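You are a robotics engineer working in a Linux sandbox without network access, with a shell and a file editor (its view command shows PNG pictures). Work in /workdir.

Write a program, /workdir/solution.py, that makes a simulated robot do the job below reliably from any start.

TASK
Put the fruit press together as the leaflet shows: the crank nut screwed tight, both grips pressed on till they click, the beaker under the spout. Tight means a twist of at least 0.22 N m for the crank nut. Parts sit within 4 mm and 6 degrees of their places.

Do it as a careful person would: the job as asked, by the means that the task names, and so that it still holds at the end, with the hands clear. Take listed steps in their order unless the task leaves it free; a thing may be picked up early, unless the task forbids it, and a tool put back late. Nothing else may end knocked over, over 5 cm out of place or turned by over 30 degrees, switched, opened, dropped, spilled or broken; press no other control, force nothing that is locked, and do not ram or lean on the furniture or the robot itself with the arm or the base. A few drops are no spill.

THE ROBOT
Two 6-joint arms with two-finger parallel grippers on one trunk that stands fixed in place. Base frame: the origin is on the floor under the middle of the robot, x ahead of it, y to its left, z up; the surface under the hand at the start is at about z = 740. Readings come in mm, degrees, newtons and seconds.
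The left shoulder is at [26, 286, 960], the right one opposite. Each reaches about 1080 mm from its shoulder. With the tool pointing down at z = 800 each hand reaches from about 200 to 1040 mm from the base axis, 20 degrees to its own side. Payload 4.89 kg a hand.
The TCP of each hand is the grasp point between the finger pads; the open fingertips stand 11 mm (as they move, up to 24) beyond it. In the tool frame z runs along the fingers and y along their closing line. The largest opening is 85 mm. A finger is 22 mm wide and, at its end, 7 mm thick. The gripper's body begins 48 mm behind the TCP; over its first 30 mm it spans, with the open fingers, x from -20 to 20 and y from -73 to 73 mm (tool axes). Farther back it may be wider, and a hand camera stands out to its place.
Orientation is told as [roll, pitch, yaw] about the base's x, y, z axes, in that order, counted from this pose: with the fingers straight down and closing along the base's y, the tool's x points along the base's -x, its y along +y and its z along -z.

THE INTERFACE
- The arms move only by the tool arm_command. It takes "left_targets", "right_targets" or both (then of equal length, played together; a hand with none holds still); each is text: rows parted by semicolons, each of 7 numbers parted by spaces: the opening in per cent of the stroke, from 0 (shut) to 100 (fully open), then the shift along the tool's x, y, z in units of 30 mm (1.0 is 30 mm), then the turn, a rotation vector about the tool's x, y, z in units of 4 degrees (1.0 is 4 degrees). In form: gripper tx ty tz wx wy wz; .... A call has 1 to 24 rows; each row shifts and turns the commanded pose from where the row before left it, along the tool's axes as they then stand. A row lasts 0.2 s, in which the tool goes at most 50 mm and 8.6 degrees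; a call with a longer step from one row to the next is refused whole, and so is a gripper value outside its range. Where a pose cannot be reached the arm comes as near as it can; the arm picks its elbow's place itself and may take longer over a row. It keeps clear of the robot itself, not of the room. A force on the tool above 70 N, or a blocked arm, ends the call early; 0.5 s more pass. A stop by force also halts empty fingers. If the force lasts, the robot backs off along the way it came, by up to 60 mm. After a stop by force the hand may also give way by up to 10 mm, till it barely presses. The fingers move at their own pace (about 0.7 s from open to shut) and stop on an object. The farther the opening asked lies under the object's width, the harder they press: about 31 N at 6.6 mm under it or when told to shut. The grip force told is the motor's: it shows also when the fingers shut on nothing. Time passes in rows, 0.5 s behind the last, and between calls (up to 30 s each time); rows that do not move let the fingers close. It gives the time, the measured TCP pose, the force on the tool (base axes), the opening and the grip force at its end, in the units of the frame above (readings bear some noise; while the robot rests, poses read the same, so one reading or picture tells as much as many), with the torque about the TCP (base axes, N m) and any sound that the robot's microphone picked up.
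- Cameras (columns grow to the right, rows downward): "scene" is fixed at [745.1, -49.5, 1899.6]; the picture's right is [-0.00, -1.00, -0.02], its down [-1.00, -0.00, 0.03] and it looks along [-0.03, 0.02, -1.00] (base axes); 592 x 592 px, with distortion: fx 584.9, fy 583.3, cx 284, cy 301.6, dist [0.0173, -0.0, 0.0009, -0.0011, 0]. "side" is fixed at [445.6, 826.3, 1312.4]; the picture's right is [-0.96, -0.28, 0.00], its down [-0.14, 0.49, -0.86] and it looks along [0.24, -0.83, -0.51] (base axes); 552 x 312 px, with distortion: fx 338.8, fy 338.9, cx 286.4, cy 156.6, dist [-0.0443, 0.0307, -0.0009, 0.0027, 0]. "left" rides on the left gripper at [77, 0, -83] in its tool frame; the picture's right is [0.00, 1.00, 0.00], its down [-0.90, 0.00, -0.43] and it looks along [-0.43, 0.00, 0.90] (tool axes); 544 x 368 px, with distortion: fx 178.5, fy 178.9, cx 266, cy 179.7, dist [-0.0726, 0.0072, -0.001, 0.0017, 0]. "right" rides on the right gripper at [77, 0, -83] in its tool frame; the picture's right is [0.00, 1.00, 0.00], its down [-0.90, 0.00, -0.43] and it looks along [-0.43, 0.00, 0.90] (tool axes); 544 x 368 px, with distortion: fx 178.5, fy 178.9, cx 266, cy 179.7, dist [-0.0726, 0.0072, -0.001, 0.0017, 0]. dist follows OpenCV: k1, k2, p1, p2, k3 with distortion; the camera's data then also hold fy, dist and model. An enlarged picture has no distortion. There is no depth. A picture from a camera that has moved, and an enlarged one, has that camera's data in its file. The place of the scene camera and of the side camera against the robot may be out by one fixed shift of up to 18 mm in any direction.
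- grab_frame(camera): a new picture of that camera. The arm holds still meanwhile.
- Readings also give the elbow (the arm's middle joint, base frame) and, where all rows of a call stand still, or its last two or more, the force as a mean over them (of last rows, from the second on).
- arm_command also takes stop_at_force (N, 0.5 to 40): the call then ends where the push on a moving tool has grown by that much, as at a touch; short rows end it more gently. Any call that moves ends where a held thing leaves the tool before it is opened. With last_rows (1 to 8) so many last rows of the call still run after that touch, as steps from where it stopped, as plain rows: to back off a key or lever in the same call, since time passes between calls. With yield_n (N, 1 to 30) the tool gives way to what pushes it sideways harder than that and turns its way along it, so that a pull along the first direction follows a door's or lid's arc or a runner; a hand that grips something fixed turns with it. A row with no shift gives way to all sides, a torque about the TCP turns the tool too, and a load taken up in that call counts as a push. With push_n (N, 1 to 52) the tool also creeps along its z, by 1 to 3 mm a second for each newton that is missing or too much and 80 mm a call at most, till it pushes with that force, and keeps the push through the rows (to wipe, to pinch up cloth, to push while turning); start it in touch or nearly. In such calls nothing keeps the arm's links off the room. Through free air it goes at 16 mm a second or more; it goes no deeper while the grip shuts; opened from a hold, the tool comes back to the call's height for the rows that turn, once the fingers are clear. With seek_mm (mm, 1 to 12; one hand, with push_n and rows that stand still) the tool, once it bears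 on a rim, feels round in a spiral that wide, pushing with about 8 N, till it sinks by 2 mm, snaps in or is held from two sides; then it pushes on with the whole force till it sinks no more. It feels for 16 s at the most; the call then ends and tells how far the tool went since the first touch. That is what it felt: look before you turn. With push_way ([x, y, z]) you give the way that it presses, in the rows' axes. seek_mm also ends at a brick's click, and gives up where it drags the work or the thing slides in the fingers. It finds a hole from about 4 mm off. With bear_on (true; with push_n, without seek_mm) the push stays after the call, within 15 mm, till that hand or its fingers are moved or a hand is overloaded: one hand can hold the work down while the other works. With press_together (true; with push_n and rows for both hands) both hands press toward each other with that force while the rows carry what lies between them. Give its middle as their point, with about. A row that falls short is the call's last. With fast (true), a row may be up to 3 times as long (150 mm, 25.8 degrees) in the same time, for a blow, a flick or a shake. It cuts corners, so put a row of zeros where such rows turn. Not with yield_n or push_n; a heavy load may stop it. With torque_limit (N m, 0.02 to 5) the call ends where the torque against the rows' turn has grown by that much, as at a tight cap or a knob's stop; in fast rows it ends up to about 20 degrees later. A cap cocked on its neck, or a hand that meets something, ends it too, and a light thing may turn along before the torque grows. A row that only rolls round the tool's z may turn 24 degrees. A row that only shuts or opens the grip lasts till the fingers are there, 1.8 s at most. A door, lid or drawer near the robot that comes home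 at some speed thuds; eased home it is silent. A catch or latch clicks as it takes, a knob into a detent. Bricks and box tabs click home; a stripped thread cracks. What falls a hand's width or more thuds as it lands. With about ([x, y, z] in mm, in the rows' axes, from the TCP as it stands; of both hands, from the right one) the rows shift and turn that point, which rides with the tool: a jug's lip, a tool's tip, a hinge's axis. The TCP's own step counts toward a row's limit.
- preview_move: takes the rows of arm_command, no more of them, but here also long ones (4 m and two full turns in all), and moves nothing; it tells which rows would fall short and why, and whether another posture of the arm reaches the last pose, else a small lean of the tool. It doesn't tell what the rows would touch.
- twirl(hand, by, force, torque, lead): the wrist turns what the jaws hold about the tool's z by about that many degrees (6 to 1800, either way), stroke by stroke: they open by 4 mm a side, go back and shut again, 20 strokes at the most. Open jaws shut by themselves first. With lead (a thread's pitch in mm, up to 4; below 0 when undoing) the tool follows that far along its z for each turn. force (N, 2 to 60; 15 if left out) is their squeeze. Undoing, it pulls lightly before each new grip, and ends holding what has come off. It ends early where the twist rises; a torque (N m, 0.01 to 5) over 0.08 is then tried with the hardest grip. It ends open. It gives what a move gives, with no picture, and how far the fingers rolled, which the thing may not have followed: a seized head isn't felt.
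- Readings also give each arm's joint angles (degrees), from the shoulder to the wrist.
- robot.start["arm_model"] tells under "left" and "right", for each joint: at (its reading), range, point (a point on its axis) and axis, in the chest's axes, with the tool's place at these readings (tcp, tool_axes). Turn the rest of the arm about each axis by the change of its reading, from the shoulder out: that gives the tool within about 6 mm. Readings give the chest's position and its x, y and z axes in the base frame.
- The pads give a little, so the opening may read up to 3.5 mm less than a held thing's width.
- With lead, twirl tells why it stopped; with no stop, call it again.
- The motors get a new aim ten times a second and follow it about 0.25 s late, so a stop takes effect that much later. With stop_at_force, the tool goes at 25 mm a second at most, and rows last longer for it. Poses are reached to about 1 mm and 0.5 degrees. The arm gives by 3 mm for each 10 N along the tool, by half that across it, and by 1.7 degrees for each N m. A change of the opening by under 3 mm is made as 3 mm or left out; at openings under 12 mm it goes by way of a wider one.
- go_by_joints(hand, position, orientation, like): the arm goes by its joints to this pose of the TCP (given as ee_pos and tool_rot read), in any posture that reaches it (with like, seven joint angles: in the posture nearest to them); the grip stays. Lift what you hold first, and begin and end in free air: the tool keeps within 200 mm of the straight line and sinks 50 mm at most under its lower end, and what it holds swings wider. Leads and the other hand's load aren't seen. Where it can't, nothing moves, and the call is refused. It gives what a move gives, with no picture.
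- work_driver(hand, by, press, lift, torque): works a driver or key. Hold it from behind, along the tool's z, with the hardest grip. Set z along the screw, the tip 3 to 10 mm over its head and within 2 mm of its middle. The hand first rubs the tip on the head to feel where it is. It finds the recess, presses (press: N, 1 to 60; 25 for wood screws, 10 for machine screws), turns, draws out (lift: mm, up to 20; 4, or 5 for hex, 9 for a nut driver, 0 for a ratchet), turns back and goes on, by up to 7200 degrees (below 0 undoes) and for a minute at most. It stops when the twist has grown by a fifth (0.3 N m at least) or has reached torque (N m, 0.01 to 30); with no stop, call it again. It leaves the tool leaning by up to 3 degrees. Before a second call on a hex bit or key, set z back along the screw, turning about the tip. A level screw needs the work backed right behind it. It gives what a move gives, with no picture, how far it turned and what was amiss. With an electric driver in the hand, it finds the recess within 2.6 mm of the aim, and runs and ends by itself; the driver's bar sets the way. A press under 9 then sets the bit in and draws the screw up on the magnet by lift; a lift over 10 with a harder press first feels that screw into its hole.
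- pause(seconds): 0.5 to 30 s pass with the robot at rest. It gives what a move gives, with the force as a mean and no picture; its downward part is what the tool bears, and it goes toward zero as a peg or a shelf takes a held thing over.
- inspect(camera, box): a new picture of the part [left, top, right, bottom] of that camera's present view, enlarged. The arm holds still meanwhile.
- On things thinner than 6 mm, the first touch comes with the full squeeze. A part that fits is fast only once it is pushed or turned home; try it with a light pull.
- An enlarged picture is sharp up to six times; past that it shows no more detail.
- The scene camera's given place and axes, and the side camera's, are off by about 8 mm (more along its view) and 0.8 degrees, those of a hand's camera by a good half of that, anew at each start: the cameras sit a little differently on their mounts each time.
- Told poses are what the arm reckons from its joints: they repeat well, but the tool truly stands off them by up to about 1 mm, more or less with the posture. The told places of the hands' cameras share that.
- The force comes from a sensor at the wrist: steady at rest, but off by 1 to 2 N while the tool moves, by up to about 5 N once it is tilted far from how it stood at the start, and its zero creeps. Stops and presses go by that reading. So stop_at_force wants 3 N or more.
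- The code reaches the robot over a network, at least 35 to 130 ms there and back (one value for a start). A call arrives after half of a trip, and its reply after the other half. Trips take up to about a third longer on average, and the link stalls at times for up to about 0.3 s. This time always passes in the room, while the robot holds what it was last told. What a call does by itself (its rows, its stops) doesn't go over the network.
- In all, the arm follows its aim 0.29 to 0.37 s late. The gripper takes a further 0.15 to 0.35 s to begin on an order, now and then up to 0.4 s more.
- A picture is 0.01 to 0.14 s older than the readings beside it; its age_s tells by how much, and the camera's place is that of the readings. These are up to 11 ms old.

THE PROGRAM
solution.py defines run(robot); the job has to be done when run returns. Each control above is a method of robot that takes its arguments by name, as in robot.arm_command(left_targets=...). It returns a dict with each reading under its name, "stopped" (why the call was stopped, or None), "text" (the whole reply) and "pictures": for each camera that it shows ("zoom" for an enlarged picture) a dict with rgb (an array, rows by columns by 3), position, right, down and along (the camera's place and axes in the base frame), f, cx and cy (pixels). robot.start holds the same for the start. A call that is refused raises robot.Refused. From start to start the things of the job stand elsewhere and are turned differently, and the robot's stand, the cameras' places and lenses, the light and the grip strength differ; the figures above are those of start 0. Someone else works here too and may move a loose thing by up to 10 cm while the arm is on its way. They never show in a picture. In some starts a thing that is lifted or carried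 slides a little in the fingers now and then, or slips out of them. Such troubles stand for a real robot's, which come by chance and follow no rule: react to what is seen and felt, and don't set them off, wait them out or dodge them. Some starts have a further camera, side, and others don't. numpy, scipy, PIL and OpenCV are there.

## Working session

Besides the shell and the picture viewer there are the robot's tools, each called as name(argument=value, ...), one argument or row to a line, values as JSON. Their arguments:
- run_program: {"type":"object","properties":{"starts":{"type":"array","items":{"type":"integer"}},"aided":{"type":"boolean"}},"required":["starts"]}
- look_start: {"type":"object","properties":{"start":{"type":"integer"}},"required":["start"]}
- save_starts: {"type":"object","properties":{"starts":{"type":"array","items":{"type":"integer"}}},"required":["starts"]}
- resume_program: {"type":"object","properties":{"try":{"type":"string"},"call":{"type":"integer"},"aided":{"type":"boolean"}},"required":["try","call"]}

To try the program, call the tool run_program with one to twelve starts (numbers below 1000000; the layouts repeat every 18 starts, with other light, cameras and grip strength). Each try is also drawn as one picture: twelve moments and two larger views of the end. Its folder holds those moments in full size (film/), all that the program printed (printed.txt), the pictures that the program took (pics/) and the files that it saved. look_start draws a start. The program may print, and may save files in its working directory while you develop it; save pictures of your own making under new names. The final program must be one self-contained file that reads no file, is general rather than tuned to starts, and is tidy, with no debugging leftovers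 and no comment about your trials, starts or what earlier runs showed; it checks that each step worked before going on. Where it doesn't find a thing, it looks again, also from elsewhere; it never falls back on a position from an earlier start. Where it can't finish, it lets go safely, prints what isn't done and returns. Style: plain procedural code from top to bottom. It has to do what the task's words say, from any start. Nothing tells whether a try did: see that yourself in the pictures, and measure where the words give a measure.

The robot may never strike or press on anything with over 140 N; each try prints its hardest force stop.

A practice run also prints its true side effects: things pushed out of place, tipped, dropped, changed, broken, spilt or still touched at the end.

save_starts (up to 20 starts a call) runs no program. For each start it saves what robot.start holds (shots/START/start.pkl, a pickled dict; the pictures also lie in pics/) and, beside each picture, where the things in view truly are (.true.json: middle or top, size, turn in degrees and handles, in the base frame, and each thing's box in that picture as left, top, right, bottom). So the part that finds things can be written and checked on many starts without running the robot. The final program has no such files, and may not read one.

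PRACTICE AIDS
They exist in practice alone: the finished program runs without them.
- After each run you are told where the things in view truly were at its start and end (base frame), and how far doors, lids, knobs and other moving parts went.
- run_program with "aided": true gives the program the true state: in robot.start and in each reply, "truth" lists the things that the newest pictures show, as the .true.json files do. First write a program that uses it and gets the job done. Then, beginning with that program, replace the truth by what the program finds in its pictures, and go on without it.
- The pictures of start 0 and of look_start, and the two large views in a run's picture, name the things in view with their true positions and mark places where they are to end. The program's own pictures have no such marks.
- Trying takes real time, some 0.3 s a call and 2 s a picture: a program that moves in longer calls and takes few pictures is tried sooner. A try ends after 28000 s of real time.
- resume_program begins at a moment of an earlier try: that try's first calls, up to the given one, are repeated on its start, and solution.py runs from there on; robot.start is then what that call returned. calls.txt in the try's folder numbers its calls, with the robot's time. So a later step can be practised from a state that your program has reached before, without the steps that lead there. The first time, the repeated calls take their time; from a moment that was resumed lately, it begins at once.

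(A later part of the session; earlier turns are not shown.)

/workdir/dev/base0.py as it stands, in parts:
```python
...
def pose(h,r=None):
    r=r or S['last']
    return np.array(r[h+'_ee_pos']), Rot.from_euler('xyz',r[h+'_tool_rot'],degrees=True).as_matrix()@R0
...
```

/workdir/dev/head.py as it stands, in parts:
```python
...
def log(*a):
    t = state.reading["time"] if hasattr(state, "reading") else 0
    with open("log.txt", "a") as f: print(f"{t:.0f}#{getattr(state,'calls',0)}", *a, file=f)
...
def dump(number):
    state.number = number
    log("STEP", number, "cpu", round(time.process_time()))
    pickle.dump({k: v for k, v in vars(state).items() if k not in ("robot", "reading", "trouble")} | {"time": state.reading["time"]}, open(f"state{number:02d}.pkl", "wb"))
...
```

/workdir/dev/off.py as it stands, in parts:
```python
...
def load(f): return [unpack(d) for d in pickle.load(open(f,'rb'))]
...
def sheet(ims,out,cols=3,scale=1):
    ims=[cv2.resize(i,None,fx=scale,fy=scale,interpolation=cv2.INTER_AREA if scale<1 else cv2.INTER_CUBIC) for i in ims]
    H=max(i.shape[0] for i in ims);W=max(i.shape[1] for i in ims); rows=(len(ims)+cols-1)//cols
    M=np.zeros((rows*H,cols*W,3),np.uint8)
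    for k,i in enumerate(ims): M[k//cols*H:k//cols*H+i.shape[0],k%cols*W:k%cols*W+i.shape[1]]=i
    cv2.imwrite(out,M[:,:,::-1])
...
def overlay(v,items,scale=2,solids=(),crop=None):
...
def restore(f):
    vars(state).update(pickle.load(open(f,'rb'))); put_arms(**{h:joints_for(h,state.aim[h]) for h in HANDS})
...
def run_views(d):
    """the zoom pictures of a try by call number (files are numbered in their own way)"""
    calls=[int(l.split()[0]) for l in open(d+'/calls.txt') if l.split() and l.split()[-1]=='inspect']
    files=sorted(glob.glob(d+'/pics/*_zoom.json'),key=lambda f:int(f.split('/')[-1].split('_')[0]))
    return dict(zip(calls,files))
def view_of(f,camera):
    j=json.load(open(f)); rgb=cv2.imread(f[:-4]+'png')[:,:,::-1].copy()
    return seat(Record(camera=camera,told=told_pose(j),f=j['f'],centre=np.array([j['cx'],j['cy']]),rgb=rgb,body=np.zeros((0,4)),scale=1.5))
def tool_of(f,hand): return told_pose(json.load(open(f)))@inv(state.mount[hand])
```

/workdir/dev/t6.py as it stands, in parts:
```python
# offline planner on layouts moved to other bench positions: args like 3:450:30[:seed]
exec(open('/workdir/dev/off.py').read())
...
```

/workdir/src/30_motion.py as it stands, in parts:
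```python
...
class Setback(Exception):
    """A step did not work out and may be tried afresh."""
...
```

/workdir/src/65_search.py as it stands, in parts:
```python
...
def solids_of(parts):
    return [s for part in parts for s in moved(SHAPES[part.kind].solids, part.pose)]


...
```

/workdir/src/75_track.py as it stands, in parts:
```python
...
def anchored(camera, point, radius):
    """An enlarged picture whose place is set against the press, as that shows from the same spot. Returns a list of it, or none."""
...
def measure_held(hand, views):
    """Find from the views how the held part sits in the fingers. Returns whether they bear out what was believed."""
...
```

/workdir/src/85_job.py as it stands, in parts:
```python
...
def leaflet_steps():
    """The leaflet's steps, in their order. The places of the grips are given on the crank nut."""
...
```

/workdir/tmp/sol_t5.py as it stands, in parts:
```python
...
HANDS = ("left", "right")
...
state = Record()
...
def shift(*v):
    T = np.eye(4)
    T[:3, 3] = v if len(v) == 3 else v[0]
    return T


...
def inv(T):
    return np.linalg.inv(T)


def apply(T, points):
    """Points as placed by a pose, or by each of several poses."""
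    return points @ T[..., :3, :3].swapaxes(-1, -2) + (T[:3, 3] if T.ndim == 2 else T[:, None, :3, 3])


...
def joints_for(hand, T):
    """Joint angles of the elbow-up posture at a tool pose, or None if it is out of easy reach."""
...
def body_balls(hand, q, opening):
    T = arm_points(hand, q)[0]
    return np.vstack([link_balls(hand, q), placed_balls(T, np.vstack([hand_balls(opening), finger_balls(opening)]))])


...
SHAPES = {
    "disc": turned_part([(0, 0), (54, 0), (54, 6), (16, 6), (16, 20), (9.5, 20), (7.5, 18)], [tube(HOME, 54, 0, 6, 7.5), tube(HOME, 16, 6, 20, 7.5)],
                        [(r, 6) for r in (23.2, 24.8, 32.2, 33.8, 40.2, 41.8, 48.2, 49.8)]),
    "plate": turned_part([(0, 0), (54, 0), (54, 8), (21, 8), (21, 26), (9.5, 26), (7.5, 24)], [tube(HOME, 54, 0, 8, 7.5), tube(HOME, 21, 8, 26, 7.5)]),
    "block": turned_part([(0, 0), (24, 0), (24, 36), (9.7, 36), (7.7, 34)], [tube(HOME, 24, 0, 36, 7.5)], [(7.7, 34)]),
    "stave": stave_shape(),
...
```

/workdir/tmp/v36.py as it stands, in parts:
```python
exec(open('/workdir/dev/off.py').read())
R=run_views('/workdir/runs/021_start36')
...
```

View /workdir/tmp/a.png

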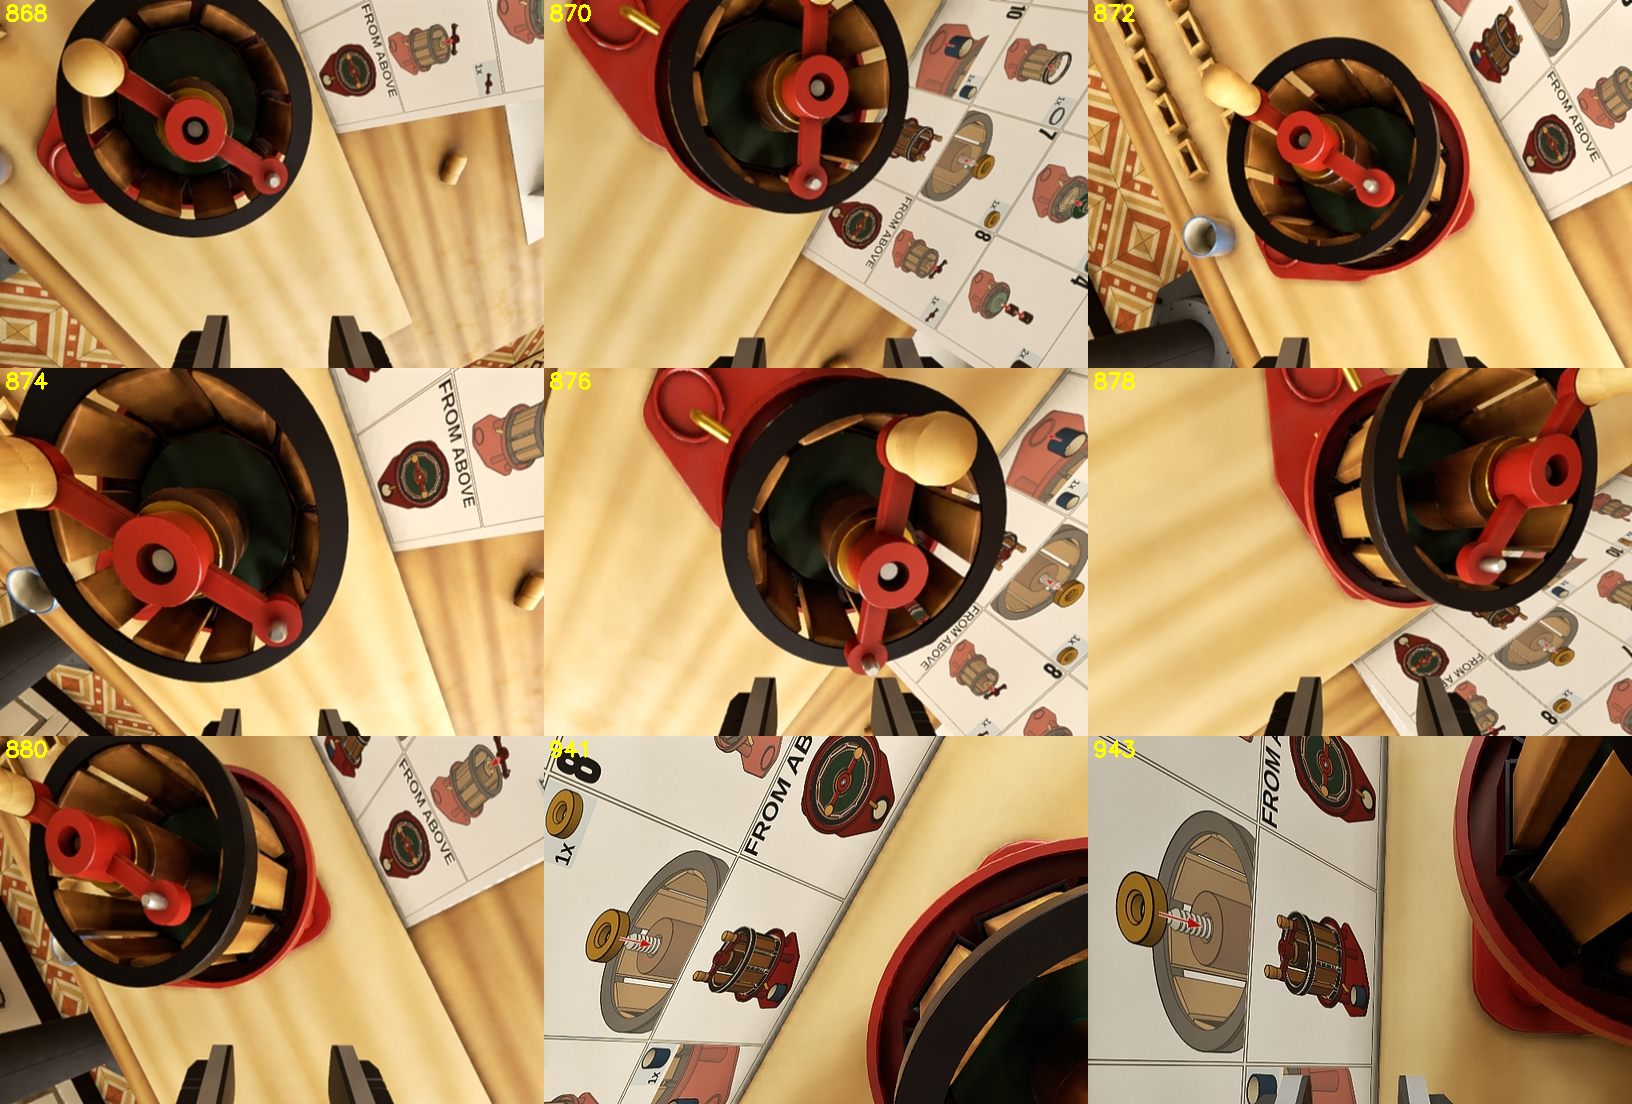

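```bash
cd /workdir && python - <<'EOF'
import glob,re
for f in sorted(glob.glob('runs/0[12][0-9]_start*/log.txt')):
    if f<'runs/016': continue
    t=open(f).read()
    if 'STEP 17' not in t: continue
    t=t[t.index('STEP 17'):].split('STEP 19')[0]; out=[]
    for l in t.splitlines():
        w=l.split()
        if len(w)<3: continue
        if w[1]=='pick': out.append('| P'+w[3][0]+l.split('tilt')[1].split()[0])
        if w[1]=='feel' and out and out[-1].startswith('| P'): out.append('f'+w[3])
        if w[1]=='held': out.append('h'+str(max(map(int,re.findall(r'(\d+)\.',l.split('[')[1]))))+'/'+w[-1])
        if w[1]=='set': out.append('S'+w[3])
        if w[1]=='bore': out.append('B'+l.split('}')[1].split()[0])
        if w[1]=='SETBACK': out.append('!'+w[-1])
    print(f[5:-8],*out[:24])
EOF
sed -n 100,254p src/65_search.py
```

```text
019_start38 | Pr36 h60/1.3 S-0.3 | Pr17 f0.8 h48/1.1 S0.2
019_start39 | Pr40 h30/5.2 h33/3.8 h52/10.7 h29/2.2 !fingers h23/3.0 h35/10.6 h38/2.5 S1.6 | Pr41 h58/0.6 S0.4
019_start41 | Pr38 h63/1.2 S0.5 | Pr7 h61/1.9 S-1.2
019_start43 | Pr39 h45/4.3 h38/0.6 S2.7 | Pr23 h60/2.0 S-0.4
019_start52 | Pr22 f0.3 h58/1.8 S1.0 | Pr40 f0.4 h66/0.6 S0.9
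020_start40 | Pr38 h58/1.2 S1.2 | Pr38 h50/1.4 S0.4
020_start42 | Pr39 h56/0.8 S-1.2 | Pr39 h53/2.4 S1.5
020_start44 | Pr34 h52/2.9 S0.6 | Pr45 h43/1.0 S2.3
020_start46 | Pr41 h53/1.4 S0.5 | Pr7 h70/1.4 S-0.2
020_start47 | Pr42 h62/2.3 S1.1 | Pr42 h63/0.8 S0.9
020_start49 | Pr38 h56/1.0 S0.0 | Pr23 h53/1.2 S0.3
020_start50 | Pr15 f2.6 !(None) !(None) !(None) | Pl12 h64/0.5 S-0.6 | Pl17 !(None) | Pl8 !(None) | Pl17 !(None) !grasped | Pl6 !(None) | Pl17 !(None) !grasped !grasped | Pl29 !(None) !place
020_start51 | Pr40 h69/2.1 S1.0 | Pr39 h62/1.9 S1.3
021_start24 | Pr34 h49/1.8 S2.0 | Pr26 h57/3.3 S8.5 B1.1
021_start28 | Pr38 h60/1.1 S1.4 | Pr7 !held !held !held | Pr9 h63/0.9 S1.3
021_start35 | Pr38 h57/0.6 S-0.7 | Pr25 h37/1.8 S0.9
021_start36 | Pr40 h38/0.8 S-1.8 | Pr25 f2.8 h65/2.7 S10.1 B9.6 B-20.2 !place h60/10.9 h43/5.9 h56/13.0 h56/0.9 S6.9 B3.1 !home !place !place !place !place | Pl30 !moved | Pl36
021_start45 | Pr39 h57/1.3 S-0.5 | Pr39 h67/1.0 S0.8
021_start48 | Pr38 h65/2.1 S0.8 | Pr11 h61/1.7 S0.9
021_start50 | Pr20 f19.4 !anew | Pr42 h33/0.7 S-0.2 | Pr36 f20.5 !anew | Pr38 h37/0.7 S0.7
021_start56 | Pr38 h66/0.9 S-0.2 | Pr17 h70/1.6 S0.5
021_start62 !place | Pr44 h43/1.1 S0.9 | Pr38 h56/1.3 S0.7
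    return state.board[2, 3] - 12.0 * np.any(np.abs(local[..., :2]) > BOARD.solids[0].half[:2], axis=-1)


def resting_poses(kind, places):
    """Ways in which a part may rest at the places: on level ground, or tipped over the board's edge."""
    shape = SHAPES[kind]
    level = [HOME]
    if kind == "crank":
        level = [turn(Z, yaw) for yaw in range(0, 180, 10)]
    if kind == "grip" or (kind in ("block", "beaker") and kind in state.missed):
        level += [turn(Z, yaw) @ turn(Y, 87 if kind == "grip" else 90) @ shift(0, 0, -19) for yaw in range(0, 360, 18)]
    rim = places[np.ptp(ground(places[:, None] + 0.9 * shape.half[0] * np.array([X, Y, -X, -Y])), axis=1) > 0]
    tipped = [turn(axis, angle * 12 / shape.half[0]) for axis in (X, Y, -X, -Y) for angle in (30, 45, 60)] if kind not in ("grip", "crank") else []
    for T in level:
        yield spread_over(places - apply(T, shape.skin)[:, 2].min() * Z, [T])
    for T in tipped if len(rim) else []:
        points = rim[:, None] + apply(T, shape.skin[::len(shape.skin) // 60])
        yield spread_over(rim + (ground(points) - points[..., 2]).max(1)[:, None] * Z, [T])


def straight_edges(view):
    """End points of the long straight edges of a view that nothing has claimed."""
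    found, least = [], 20 * view.scale
    for k in range(BINS):
        off_angle = (view.angles - k * np.pi / BINS + np.pi / 2) % np.pi - np.pi / 2
        members = np.flatnonzero((np.abs(off_angle) < np.pi / BINS) & ~view.claimed)
        links = cKDTree(view.edges[members]).query_pairs(4.5, output_type="ndarray")
        sideways = ((view.edges[members[links[:, 0]]] - view.edges[members[links[:, 1]]]) * view.normals[members[links[:, 0]]]).sum(1)
        links = links[np.abs(sideways) < 0.8]
        label = sparse.csgraph.connected_components(sparse.coo_matrix((np.ones(len(links)), links.T), shape=(len(members),) * 2), directed=False)[1]
        for group in np.flatnonzero(np.bincount(label) > 0.5 * least):
            own = members[label == group]
            middle = view.edges[own].mean(0)
            _, spread, (along, _) = np.linalg.svd(view.edges[own] - middle, full_matrices=False)
            ends = (view.edges[own] - middle) @ along
            if np.ptp(ends) > least and spread[1] < 0.9 * np.sqrt(len(own)) and abs(np.median(off_angle[own])) < 0.56 * np.pi / BINS:
                found.append(middle + np.outer([ends.min(), ends.max()], along))
    return np.reshape(found, (-1, 2, 2))


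def edges_in_space(views, solids):
    """End points of straight edges that two views agree on and that stand clear of the solids."""
    sights, found = [unit(rays(view, straight_edges(view))) for view in views], [np.zeros((0, 2, 3))]
    planes = [unit(np.cross(d[:, 0], d[:, 1])) for d in sights]
    middles = [at_height(view, np.array(view.rgb.shape[1::-1]) / 2, TABLE_TOP + 30) for view in views]
    for i, j in itertools.combinations(range(len(views)), 2):
        if np.linalg.norm(middles[i] - middles[j]) > 230:
            continue
        ends = []
        for a, b in ((i, j), (j, i)):
            depth = (planes[b] @ (views[b].eye - views[a].eye))[None, :, None] / (np.einsum("aek,bk->abe", sights[a], planes[b]) + 1e-9)
            ends.append(views[a].eye + depth[..., None] * sights[a][:, None])
        ends = np.concatenate([ends[0], ends[1].transpose(1, 0, 2, 3)], 2)[np.abs(planes[i] @ planes[j].T) < 0.98]
        ends = ends[np.all(np.abs(ends[..., 2] - TABLE_TOP - 68) < 70, 1)]
        along = unit(ends[:, 1] - ends[:, 0])
        t = np.einsum("nek,nk->ne", ends - ends[:, :1], along)
        overlap = np.minimum(t[:, 1], t[:, 2:].max(1)) - np.maximum(0, t[:, 2:].min(1))
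        good = (np.ptp(t, axis=1) < 122) & (overlap > np.maximum(18, 0.3 * np.ptp(t, axis=1)))
        found.append((ends[:, :1] + along[:, None] * np.stack([t.min(1), t.max(1)], 1)[:, :, None])[good])
    found = np.vstack(found)
    return found[distance(solids, found.mean(1)) > 3]


def grounded(poses):
    """Poses of staves, the steep ones slid along their length till they stand on the ground; and how high each one floats."""
    corners = np.einsum("...ij,kj->...ki", poses[..., :3, :], np.array(list(itertools.product((-15, 15), (-5, 5), (-55, 55), (1,))), float))
    height = (corners[..., 2] - ground(corners)).min(-1)
    steep = (np.abs(poses[..., 2, 2]) > 0.6) & (np.linalg.norm(poses[..., :2, 3] - state.press[:2, 3], axis=-1) > 80)
    poses[steep, :3, 3] -= poses[steep, :3, 2] * (height[steep] / poses[steep, 2, 2])[:, None]
    return poses, np.where(steep, 0, height)


def stave_guesses(views, solids, inside):
    """For each clear straight edge in space, the best way for it to be a long edge of a stave."""
    ends = edges_in_space(views, solids)
    ends = ends[inside(ends.mean(1), 40)]
    if len(ends) == 0:
        return np.zeros((0, 4, 4))
    poses, lengths = frame(ends.mean(1), ends[:, 1] - ends[:, 0]), np.linalg.norm(ends[:, 1] - ends[:, 0], axis=1)
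    order = np.argsort(-rate(ROD, poses, views, 8) * np.sqrt(lengths))[:2000]
    order = order[distinct(ROD, poses[order], 160, 9)]
    rolls = np.array([turn(Z, roll) @ shift(15.3, 4.8 * side, 0) for roll in range(0, 360, 15) for side in (-1, 1)])
    slides = np.array([[shift(0, 0, k * (110 - length) / 4) for k in range(-2, 3)] for length in lengths[order]])
    options = (poses[order, None, None] @ slides[:, :, None] @ rolls).reshape(len(order), -1, 4, 4)
    for count, variants in ((40, [shift(0, 0, z) for z in range(-24, 25, 3)]), (90, [HOME])):
        options, height = grounded(options)
        over_press = np.linalg.norm(options[..., :2, 3] - state.press[:2, 3], axis=-1) < 95
        scores, possible = np.full(height.shape, -1.0), (height > -6) & ((height < 36) | over_press)
        scores[possible] = rate(SHAPES["stave"], options[possible], views, count)
        options = options[np.arange(len(order)), scores.argmax(1), None] @ np.array(variants)
    return options[np.argsort(-scores.max(1)), 0]


def guesses(kind, views, solids, places, inside):
    shape = SHAPES[kind]
    if kind == "stave":
        poses, keep = stave_guesses(views, solids, inside), 36
    else:
        poses, keep = np.vstack([best_of(shape, poses, views, 12, 400) for poses in resting_poses(kind, places)]), 3 + 2 * COUNTS[kind]
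        poses = best_of(shape, poses, views, 60, 1000)
    if len(poses):
        poses = jiggle(shape, poses[distinct(shape, poses, 3 * keep, 7)], views, (2.0, 1.2))
        poses = poses[distinct(shape, poses, keep, 6)]
    return [T.astype(float) for T in poses]


def solids_of(parts):
    return [s for part in parts for s in moved(SHAPES[part.kind].solids, part.pose)]


def could_lie(part, solids):
    """Whether a part neither sticks in the solids nor floats above them."""
    points = apply(part.pose, SHAPES[part.kind].skin)
    gap = np.minimum(distance(near(solids, part.pose[:3, 3], 120), points), points[:, 2] - state.board[2, 3] + 12).min()
    return gap > -3.2 and (gap < 3 or (points[:, 2] - ground(points)).min() < 34)


def find_parts(views, wanted, known, earlier, centre, radius, least_support):
    """The wanted numbers of parts of each kind, as far as they show within a radius of a centre."""
    def inside(points, spare=0.0):
        local = apply(inv(state.board), points)
        return (np.linalg.norm((points - centre)[..., :2], axis=-1) < radius + spare) & np.all(np.abs(local[..., :2]) < [218, 560], axis=-1)

    for view in map(study, views):
        view.claimed = masked(view, *view.cells) | ~inside(at_height(view, view.edges, TABLE_TOP + 12), 1e3)
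    solids, found = moved(PRESS.solids, state.press) + moved(BOARD.solids, state.board) + solids_of(known), []
    for shape, T in [(PRESS, state.press), (BOARD, state.board)] + [(SHAPES[part.kind], part.pose) for part in known]:
        support(shape, T, views, solids, claim=True)
    places = level_grid(centre - radius, centre + radius, 4, 0)
    places = places[inside(places)]
    places[:, 2] = ground(places)
    rounds = [([], 0.5), ([kind for kind in wanted if kind != "stave"], PLAIN_SUPPORT), (["stave"], 0.5), (["stave"], least_support)]
    options = [Record(kind=part.kind, pose=part.pose, fresh=True) for part in earlier]
    for kinds, least in rounds:
        kinds = [kind for kind in kinds if sum(part.kind == kind for part in found) < wanted.get(kind, 0)]
        for view in views if kinds else []:
            map_edges(view)
        options += [Record(kind=kind, pose=T, fresh=True) for kind in kinds for T in guesses(kind, views, solids, places, inside)]
        while True:
            options = [part for part in options if sum(other.kind == part.kind for other in found) < wanted.get(part.kind, 0)]
            for part in options:
                if part.fresh:
                    part.pose = refine(SHAPES[part.kind], part.pose, views, solids)
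                    part.score, part.fresh = support(SHAPES[part.kind], part.pose, views, solids), False
            options = [part for part in options if part.score > 0.12 and could_lie(part, solids) and inside(part.pose[:3, 3])]
            best = max(options, key=lambda part: part.score, default=None)
            if best is None or best.score < least:
                break
            support(SHAPES[best.kind], best.pose, views, solids, claim=True)
            found, solids = found + [best], solids + solids_of([best])
            options = [part for part in options if part is not best and could_lie(part, solids)]
            for part in options:
                if np.linalg.norm(part.pose[:3, 3] - best.pose[:3, 3]) < 130:
                    part.score = support(SHAPES[part.kind], part.pose, views, solids)
    return found
```

```bash
cd /workdir && export OMP_NUM_THREADS=1 && cat > dev/gh.py <<'EOF'
# rebuild the first in-hand measurement of each grip from the logs -> tmp/grips.pkl
exec(open('/workdir/dev/off.py').read())
cases=[]
for f in sorted(glob.glob('/workdir/runs/0[12][0-9]_start*/log.txt')):
    if f<'/workdir/runs/019': continue
    d=f[:-8]; t=open(f).read(); R=None
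    for n in (17,18):
        if f'STEP {n}' not in t: continue
        seg=t[t.index(f'STEP {n}'):].split(f'STEP {n+1}')[0].splitlines()
        h=[l for l in seg if l.split()[1:2]==['held']]
        if not h: continue
        c=int(h[0].split()[0].split('#')[1]); hand=h[0].split()[2]; R=R or run_views(d)
        cs=[]; k=c
        while k in R: cs.insert(0,k); k-=1
        restore(f'{d}/state{n}.pkl')
        st=leaflet_steps()[n]; crank=[p for p in state.fitted if p.kind=='crank'][0]
        prior=shift(0,0,32)@crank.pose@st.place
        pos=[np.array(json.load(open(R[k]))['position']) for k in cs]
        cams=['left' if np.linalg.norm(p-pos[0])<5 else 'right' for p in pos]
        tools={cam:tool_of(R[k],cam) for k,cam in zip(cs,cams)}
        if len(tools)<2: print('skip',d,n); continue
        q={h_:joints_for(h_,tools[h_]) for h_ in HANDS}
        if any(v is None for v in q.values()): print('noq',d,n); continue
        body=np.vstack([body_balls(h_,q[h_],22.4 if h_==hand else state.opening[h_]) for h_ in HANDS])
        queue=list(zip(cs,cams))
        def snap(camera,point,radius):
            if not queue or queue[0][1]!=camera: raise Setback('x')
            v=view_of(R[queue.pop(0)[0]],camera); v.body=body; v.scale=v.f/np.linalg.norm(point-v.eye); return v
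        views=[v for cam in HANDS for v in anchored(cam,apply(prior,SHAPES['grip'].middle),45)]
        S=[l.split()[3] for l in seg if l.split()[1:2]==['set']]
        cases.append(dict(name=d.split('/')[-1]+f'_{n}',views=views,hand=hand,tool=tools[hand],prior=prior,fitted=state.fitted,line=h[0],S=S[:1],trim=dict(state.trim)))
        print(cases[-1]['name'],len(cs),flush=True)
pickle.dump(cases,open('/workdir/tmp/grips.pkl','wb'))
EOF
python dev/gh.py | tr '\n' ';'
cat > tmp/g1.py <<'EOF'
exec(open('/workdir/dev/off.py').read())
cases=pickle.load(open('/workdir/tmp/grips.pkl','rb')); ims=[]
def log(*a): print(*a)
for c in cases:
    state.fitted=c['fitted']; h=c['hand']; state.aim={h:c['tool']}; state.held={h:Record(kind='grip',pose=inv(c['tool'])@c['prior'],size=23)}
    print(c['name'],c['S'],end=' '); measure_held(h,c['views']); T=c['tool']@state.held[h].pose
    v=[v for v in c['views'] if v.camera!=h][0]
    im=overlay(v,[(SHAPES['grip'],T)],2,solids_of(state.fitted),(apply(T,SHAPES['grip'].middle),30)); cv2.putText(im,c['name'][:3]+' '+c['name'][9:]+' S'+''.join(c['S']),(5,25),0,.9,(255,255,255),2); ims.append(im)
sheet(ims,'/workdir/tmp/a.png',8,0.55)
EOF
python tmp/g1.py | cut -c1-150
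```

```text
019_start38_17 4;019_start38_18 4;019_start39_17 4;019_start39_18 4;019_start41_17 4;019_start41_18 4;019_start43_17 4;019_start43_18 4;019_start52_17 4;019_start52_18 4;020_start40_17 4;020_start40_18 4;020_start42_17 4;020_start42_18 4;020_start44_17 4;020_start44_18 4;020_start46_17 4;020_start46_18 4;020_start47_17 4;020_start47_18 4;020_start49_17 4;020_start49_18 4;020_start50_17 4;020_start51_17 4;020_start51_18 4;021_start24_17 4;021_start24_18 4;021_start28_17 4;021_start28_18 4;021_start35_17 4;021_start35_18 4;021_start36_17 4;021_start36_18 4;021_start45_17 4;021_start45_18 4;021_start48_17 4;021_start48_18 4;021_start50_17 4;Traceback (most recent call last):
  File "/workdir/dev/gh.py", line 15, in <module>
    restore(f'{d}/state{n}.pkl')
    ~~~~~~~^^^^^^^^^^^^^^^^^^^^^
  File "<string>", line 106, in restore
  File "<string>", line 108, in put_arms
    raise IndexError(f"index {obj} is out of bounds for axis {axis} "
                     f"with size {N}")
IndexError: index 2 is out of bounds for axis 0 with size 1
Traceback (most recent call last):
  File "/workdir/tmp/g1.py", line 2, in <module>
    cases=pickle.load(open('/workdir/tmp/grips.pkl','rb')); ims=[]
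                      ~~~~^^^^^^^^^^^^^^^^^^^^^^^^^^^^^^^
FileNotFoundError: [Errno 2] No such file or directory: '/workdir/tmp/grips.pkl'
```

View /workdir/tmp/a.png

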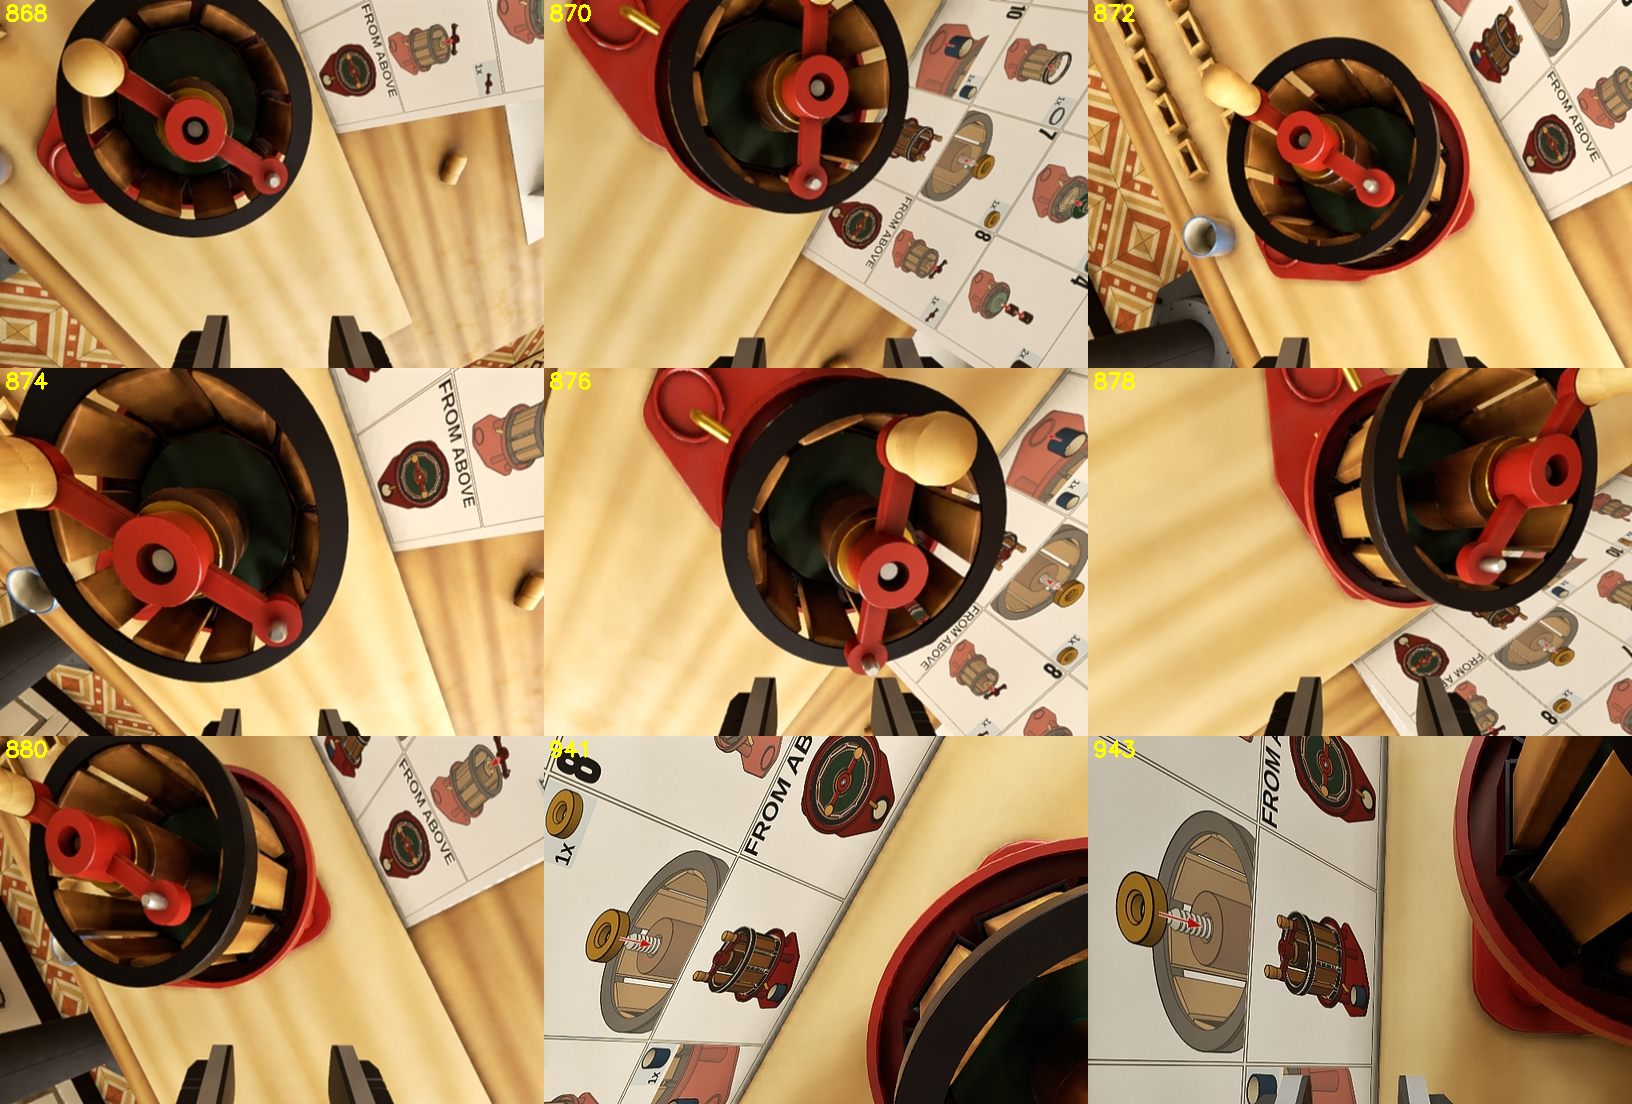

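```bash
cd /workdir && export OMP_NUM_THREADS=1 && sed -i "s|restore(f'{d}/state{n}.pkl')|vars(state).update(pickle.load(open(f'{d}/state{n}.pkl','rb')))|" dev/gh.py && python dev/gh.py | wc -l && python tmp/g1.py | cut -c1-130
```

```text
43
019_start38_17 ['-0.3']   held right grip [25. 64. 54. 43. 54.] [ 4.66  0.08  3.12 -0.1   4.75  0.11] 6.2
019_start38_18 ['0.2']   held right grip [29. 51. 41. 46. 29.] [-7.75 -0.39  2.37 -0.3  -7.18  2.33] 8.8
019_start39_17 ['1.6']   held right grip [ 9. 26.  7. 29. 20.] [-1.98  0.34  6.26 -1.64  4.83 -1.74] 6.3
019_start39_18 ['0.4']   held right grip [20. 57. 45. 48. 39.] [ 4.06  0.24  5.01  0.98  0.33 -0.96] 6.5
019_start41_17 ['0.5']   held right grip [19. 62. 46. 47. 36.] [ 4.88 -0.61  4.89  1.63  1.86 -1.65] 7.2
019_start41_18 ['-1.2']   held right grip [25. 48. 60. 39. 28.] [-6.37  1.27  1.95 -0.57 -4.44 -2.39] 7.2
019_start43_17 ['2.7']   held right grip [43.  8. 45. 25. 22.] [-1.8  -1.99  0.72 -1.07 -1.16 -1.1 ] 2.8
019_start43_18 ['-0.4']   held right grip [21. 52. 51. 36. 44.] [ 7.03  0.03  1.92 -1.12  1.05  2.15] 7.4
019_start52_17 ['1.0']   held right grip [55. 50. 41. 37. 15.] [-2.62  0.11  3.5  -1.21 -5.96 -2.06] 4.9
019_start52_18 ['0.9']   held right grip [29. 53. 61. 46. 36.] [ 4.21  0.14  3.67 -0.77  0.49  0.84] 5.7
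020_start40_17 ['1.2']   held right grip [63. 63. 27. 31. 32.] [ 0.74  0.5   0.23  1.36 -0.04 -1.36] 0.9
020_start40_18 ['0.4']   held right grip [51. 50. 13. 12.  8.] [ 0.42  0.06  1.87 -0.15 -1.41 -0.13] 1.9
020_start42_17 ['-1.2']   held right grip [50. 47. 35. 46. 34.] [-0.61  0.11 -0.8   0.71  0.36 -0.71] 1.0
020_start42_18 ['1.5']   held right grip [52. 53. 17. 34. 32.] [ 2.69 -1.5  -1.   -1.33 -2.23 -1.39] 2.8
020_start44_17 ['0.6']   held right grip [46. 51. 29. 27. 31.] [ 3.06 -1.2   2.12 -0.2  -5.61 -0.28] 3.2
020_start44_18 ['2.3']   held right grip [45. 45. 13. 28. 36.] [ 0.92 -0.02 -0.22 -1.37 -1.51 -1.37] 0.9
020_start46_17 ['0.5']   held right grip [55. 49. 34. 31. 47.] [-0.59 -1.03  0.64  0.25 -1.11 -0.25] 1.5
020_start46_18 ['-0.2']   held right grip [68. 63. 31. 43. 39.] [-0.14  0.98  1.18  0.06 -2.39 -0.33] 1.5
020_start47_17 ['1.1']   held right grip [59. 62. 48. 41. 34.] [-0.51  1.35 -2.18  2.31 -2.81 -2.2 ] 2.6
020_start47_18 ['0.9']   held right grip [59. 66. 53. 53. 36.] [ 0.68 -0.01 -0.62  0.95 -0.88 -1.  ] 0.9
020_start49_17 ['0.0']   held right grip [59. 30. 59. 51. 47.] [ 0.6   0.38  0.35 -0.81  1.76  0.83] 1.1
020_start49_18 ['0.3']   held right grip [53. 53. 28.  9. 29.] [ 1.28 -1.12  1.18 -0.82 -1.97 -1.58] 1.8
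020_start50_17 ['-0.6']   held left grip [62. 62. 25. 47. 24.] [-0.29 -0.64  0.02 -0.26  0.94 -0.88] 0.6
020_start51_17 ['1.0']   held right grip [57. 71. 39. 41. 56.] [ 1.7   0.7  -1.43  0.49 -0.21 -0.49] 2.3
020_start51_18 ['1.3']   held right grip [60. 61. 45. 54. 47.] [ 0.58  0.06 -0.94 -0.72 -2.32  0.79] 1.1
021_start24_17 ['2.0']   held right grip [42. 32. 45. 37. 41.] [-1.6  -0.15 -1.69  0.5   3.12 -0.56] 2.2
021_start24_18 ['8.5']   held right grip [38. 62. 34. 35. 33.] [ 1.39 -0.7   3.65  0.69 -4.33  1.33] 3.7
021_start28_17 ['1.4']   held right grip [56. 60. 43. 44. 39.] [-0.17  0.4  -0.63  0.42  3.38 -0.45] 1.1
021_start28_18 ['1.3']   held right grip [61. 63. 25. 39. 40.] [-0.03  0.39  0.7  -0.13 -3.24 -0.57] 1.0
021_start35_17 ['-0.7']   held right grip [58. 59. 38. 59. 50.] [ 0.46 -0.12 -0.06 -0.05  1.75  0.06] 0.8
021_start35_18 ['0.9']   held right grip [30. 37. 28. 33. 28.] [ 3.21 -0.31  1.77  0.18 -7.97  0.35] 2.8
021_start36_17 ['-1.8']   held right grip [35. 35. 35. 28. 28.] [ 0.1  -0.11 -0.61 -1.45 -1.95 -1.57] 0.9
021_start36_18 ['10.1']   held right grip [44. 57. 35. 46. 34.] [-0.54  0.62  2.81  0.46  2.62 -0.9 ] 2.7
021_start45_17 ['-0.5']   held right grip [62. 54. 62. 46. 47.] [ 0.68 -0.63  0.87  0.02 -0.89 -0.02] 1.2
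021_start45_18 ['0.8']   held right grip [67. 67. 54. 48. 53.] [ 0.88 -0.16  0.03  0.39  0.1  -0.35] 0.9
021_start48_17 ['0.8']   held right grip [56. 63. 54. 54. 49.] [ 0.54  0.97 -1.98  0.28  0.6  -0.28] 2.3
021_start48_18 ['0.9']   held right grip [62. 43. 58. 21. 29.] [-1.08  0.03  1.23 -0.38 -3.9  -1.48] 1.9
021_start50_17 ['-0.2']   held right grip [30. 30. 25. 18. 18.] [-0.51 -0.44 -0.01 -0.56  1.44 -0.56] 0.5
021_start50_18 ['0.7']   held right grip [38. 45. 31. 24. 29.] [-0.6   0.95 -0.31  0.27 -1.39  0.27] 1.3
021_start56_17 ['-0.2']   held right grip [67. 67. 44. 49. 45.] [-0.24  0.95 -0.62  0.19  0.08 -0.19] 1.1
021_start56_18 ['0.5']   held right grip [66. 66. 36. 49. 49.] [-1.2   0.16 -0.24  0.06 -3.51 -0.23] 1.8
021_start62_17 ['0.9']   held right grip [46. 44. 29. 26. 44.] [ 0.18 -0.64 -1.08 -0.41  0.85 -0.4 ] 1.3
021_start62_18 ['0.7']   held right grip [53. 55. 34. 28. 28.] [ 0.05 -0.01  1.28 -0.16 -2.54 -0.17] 1.4
```

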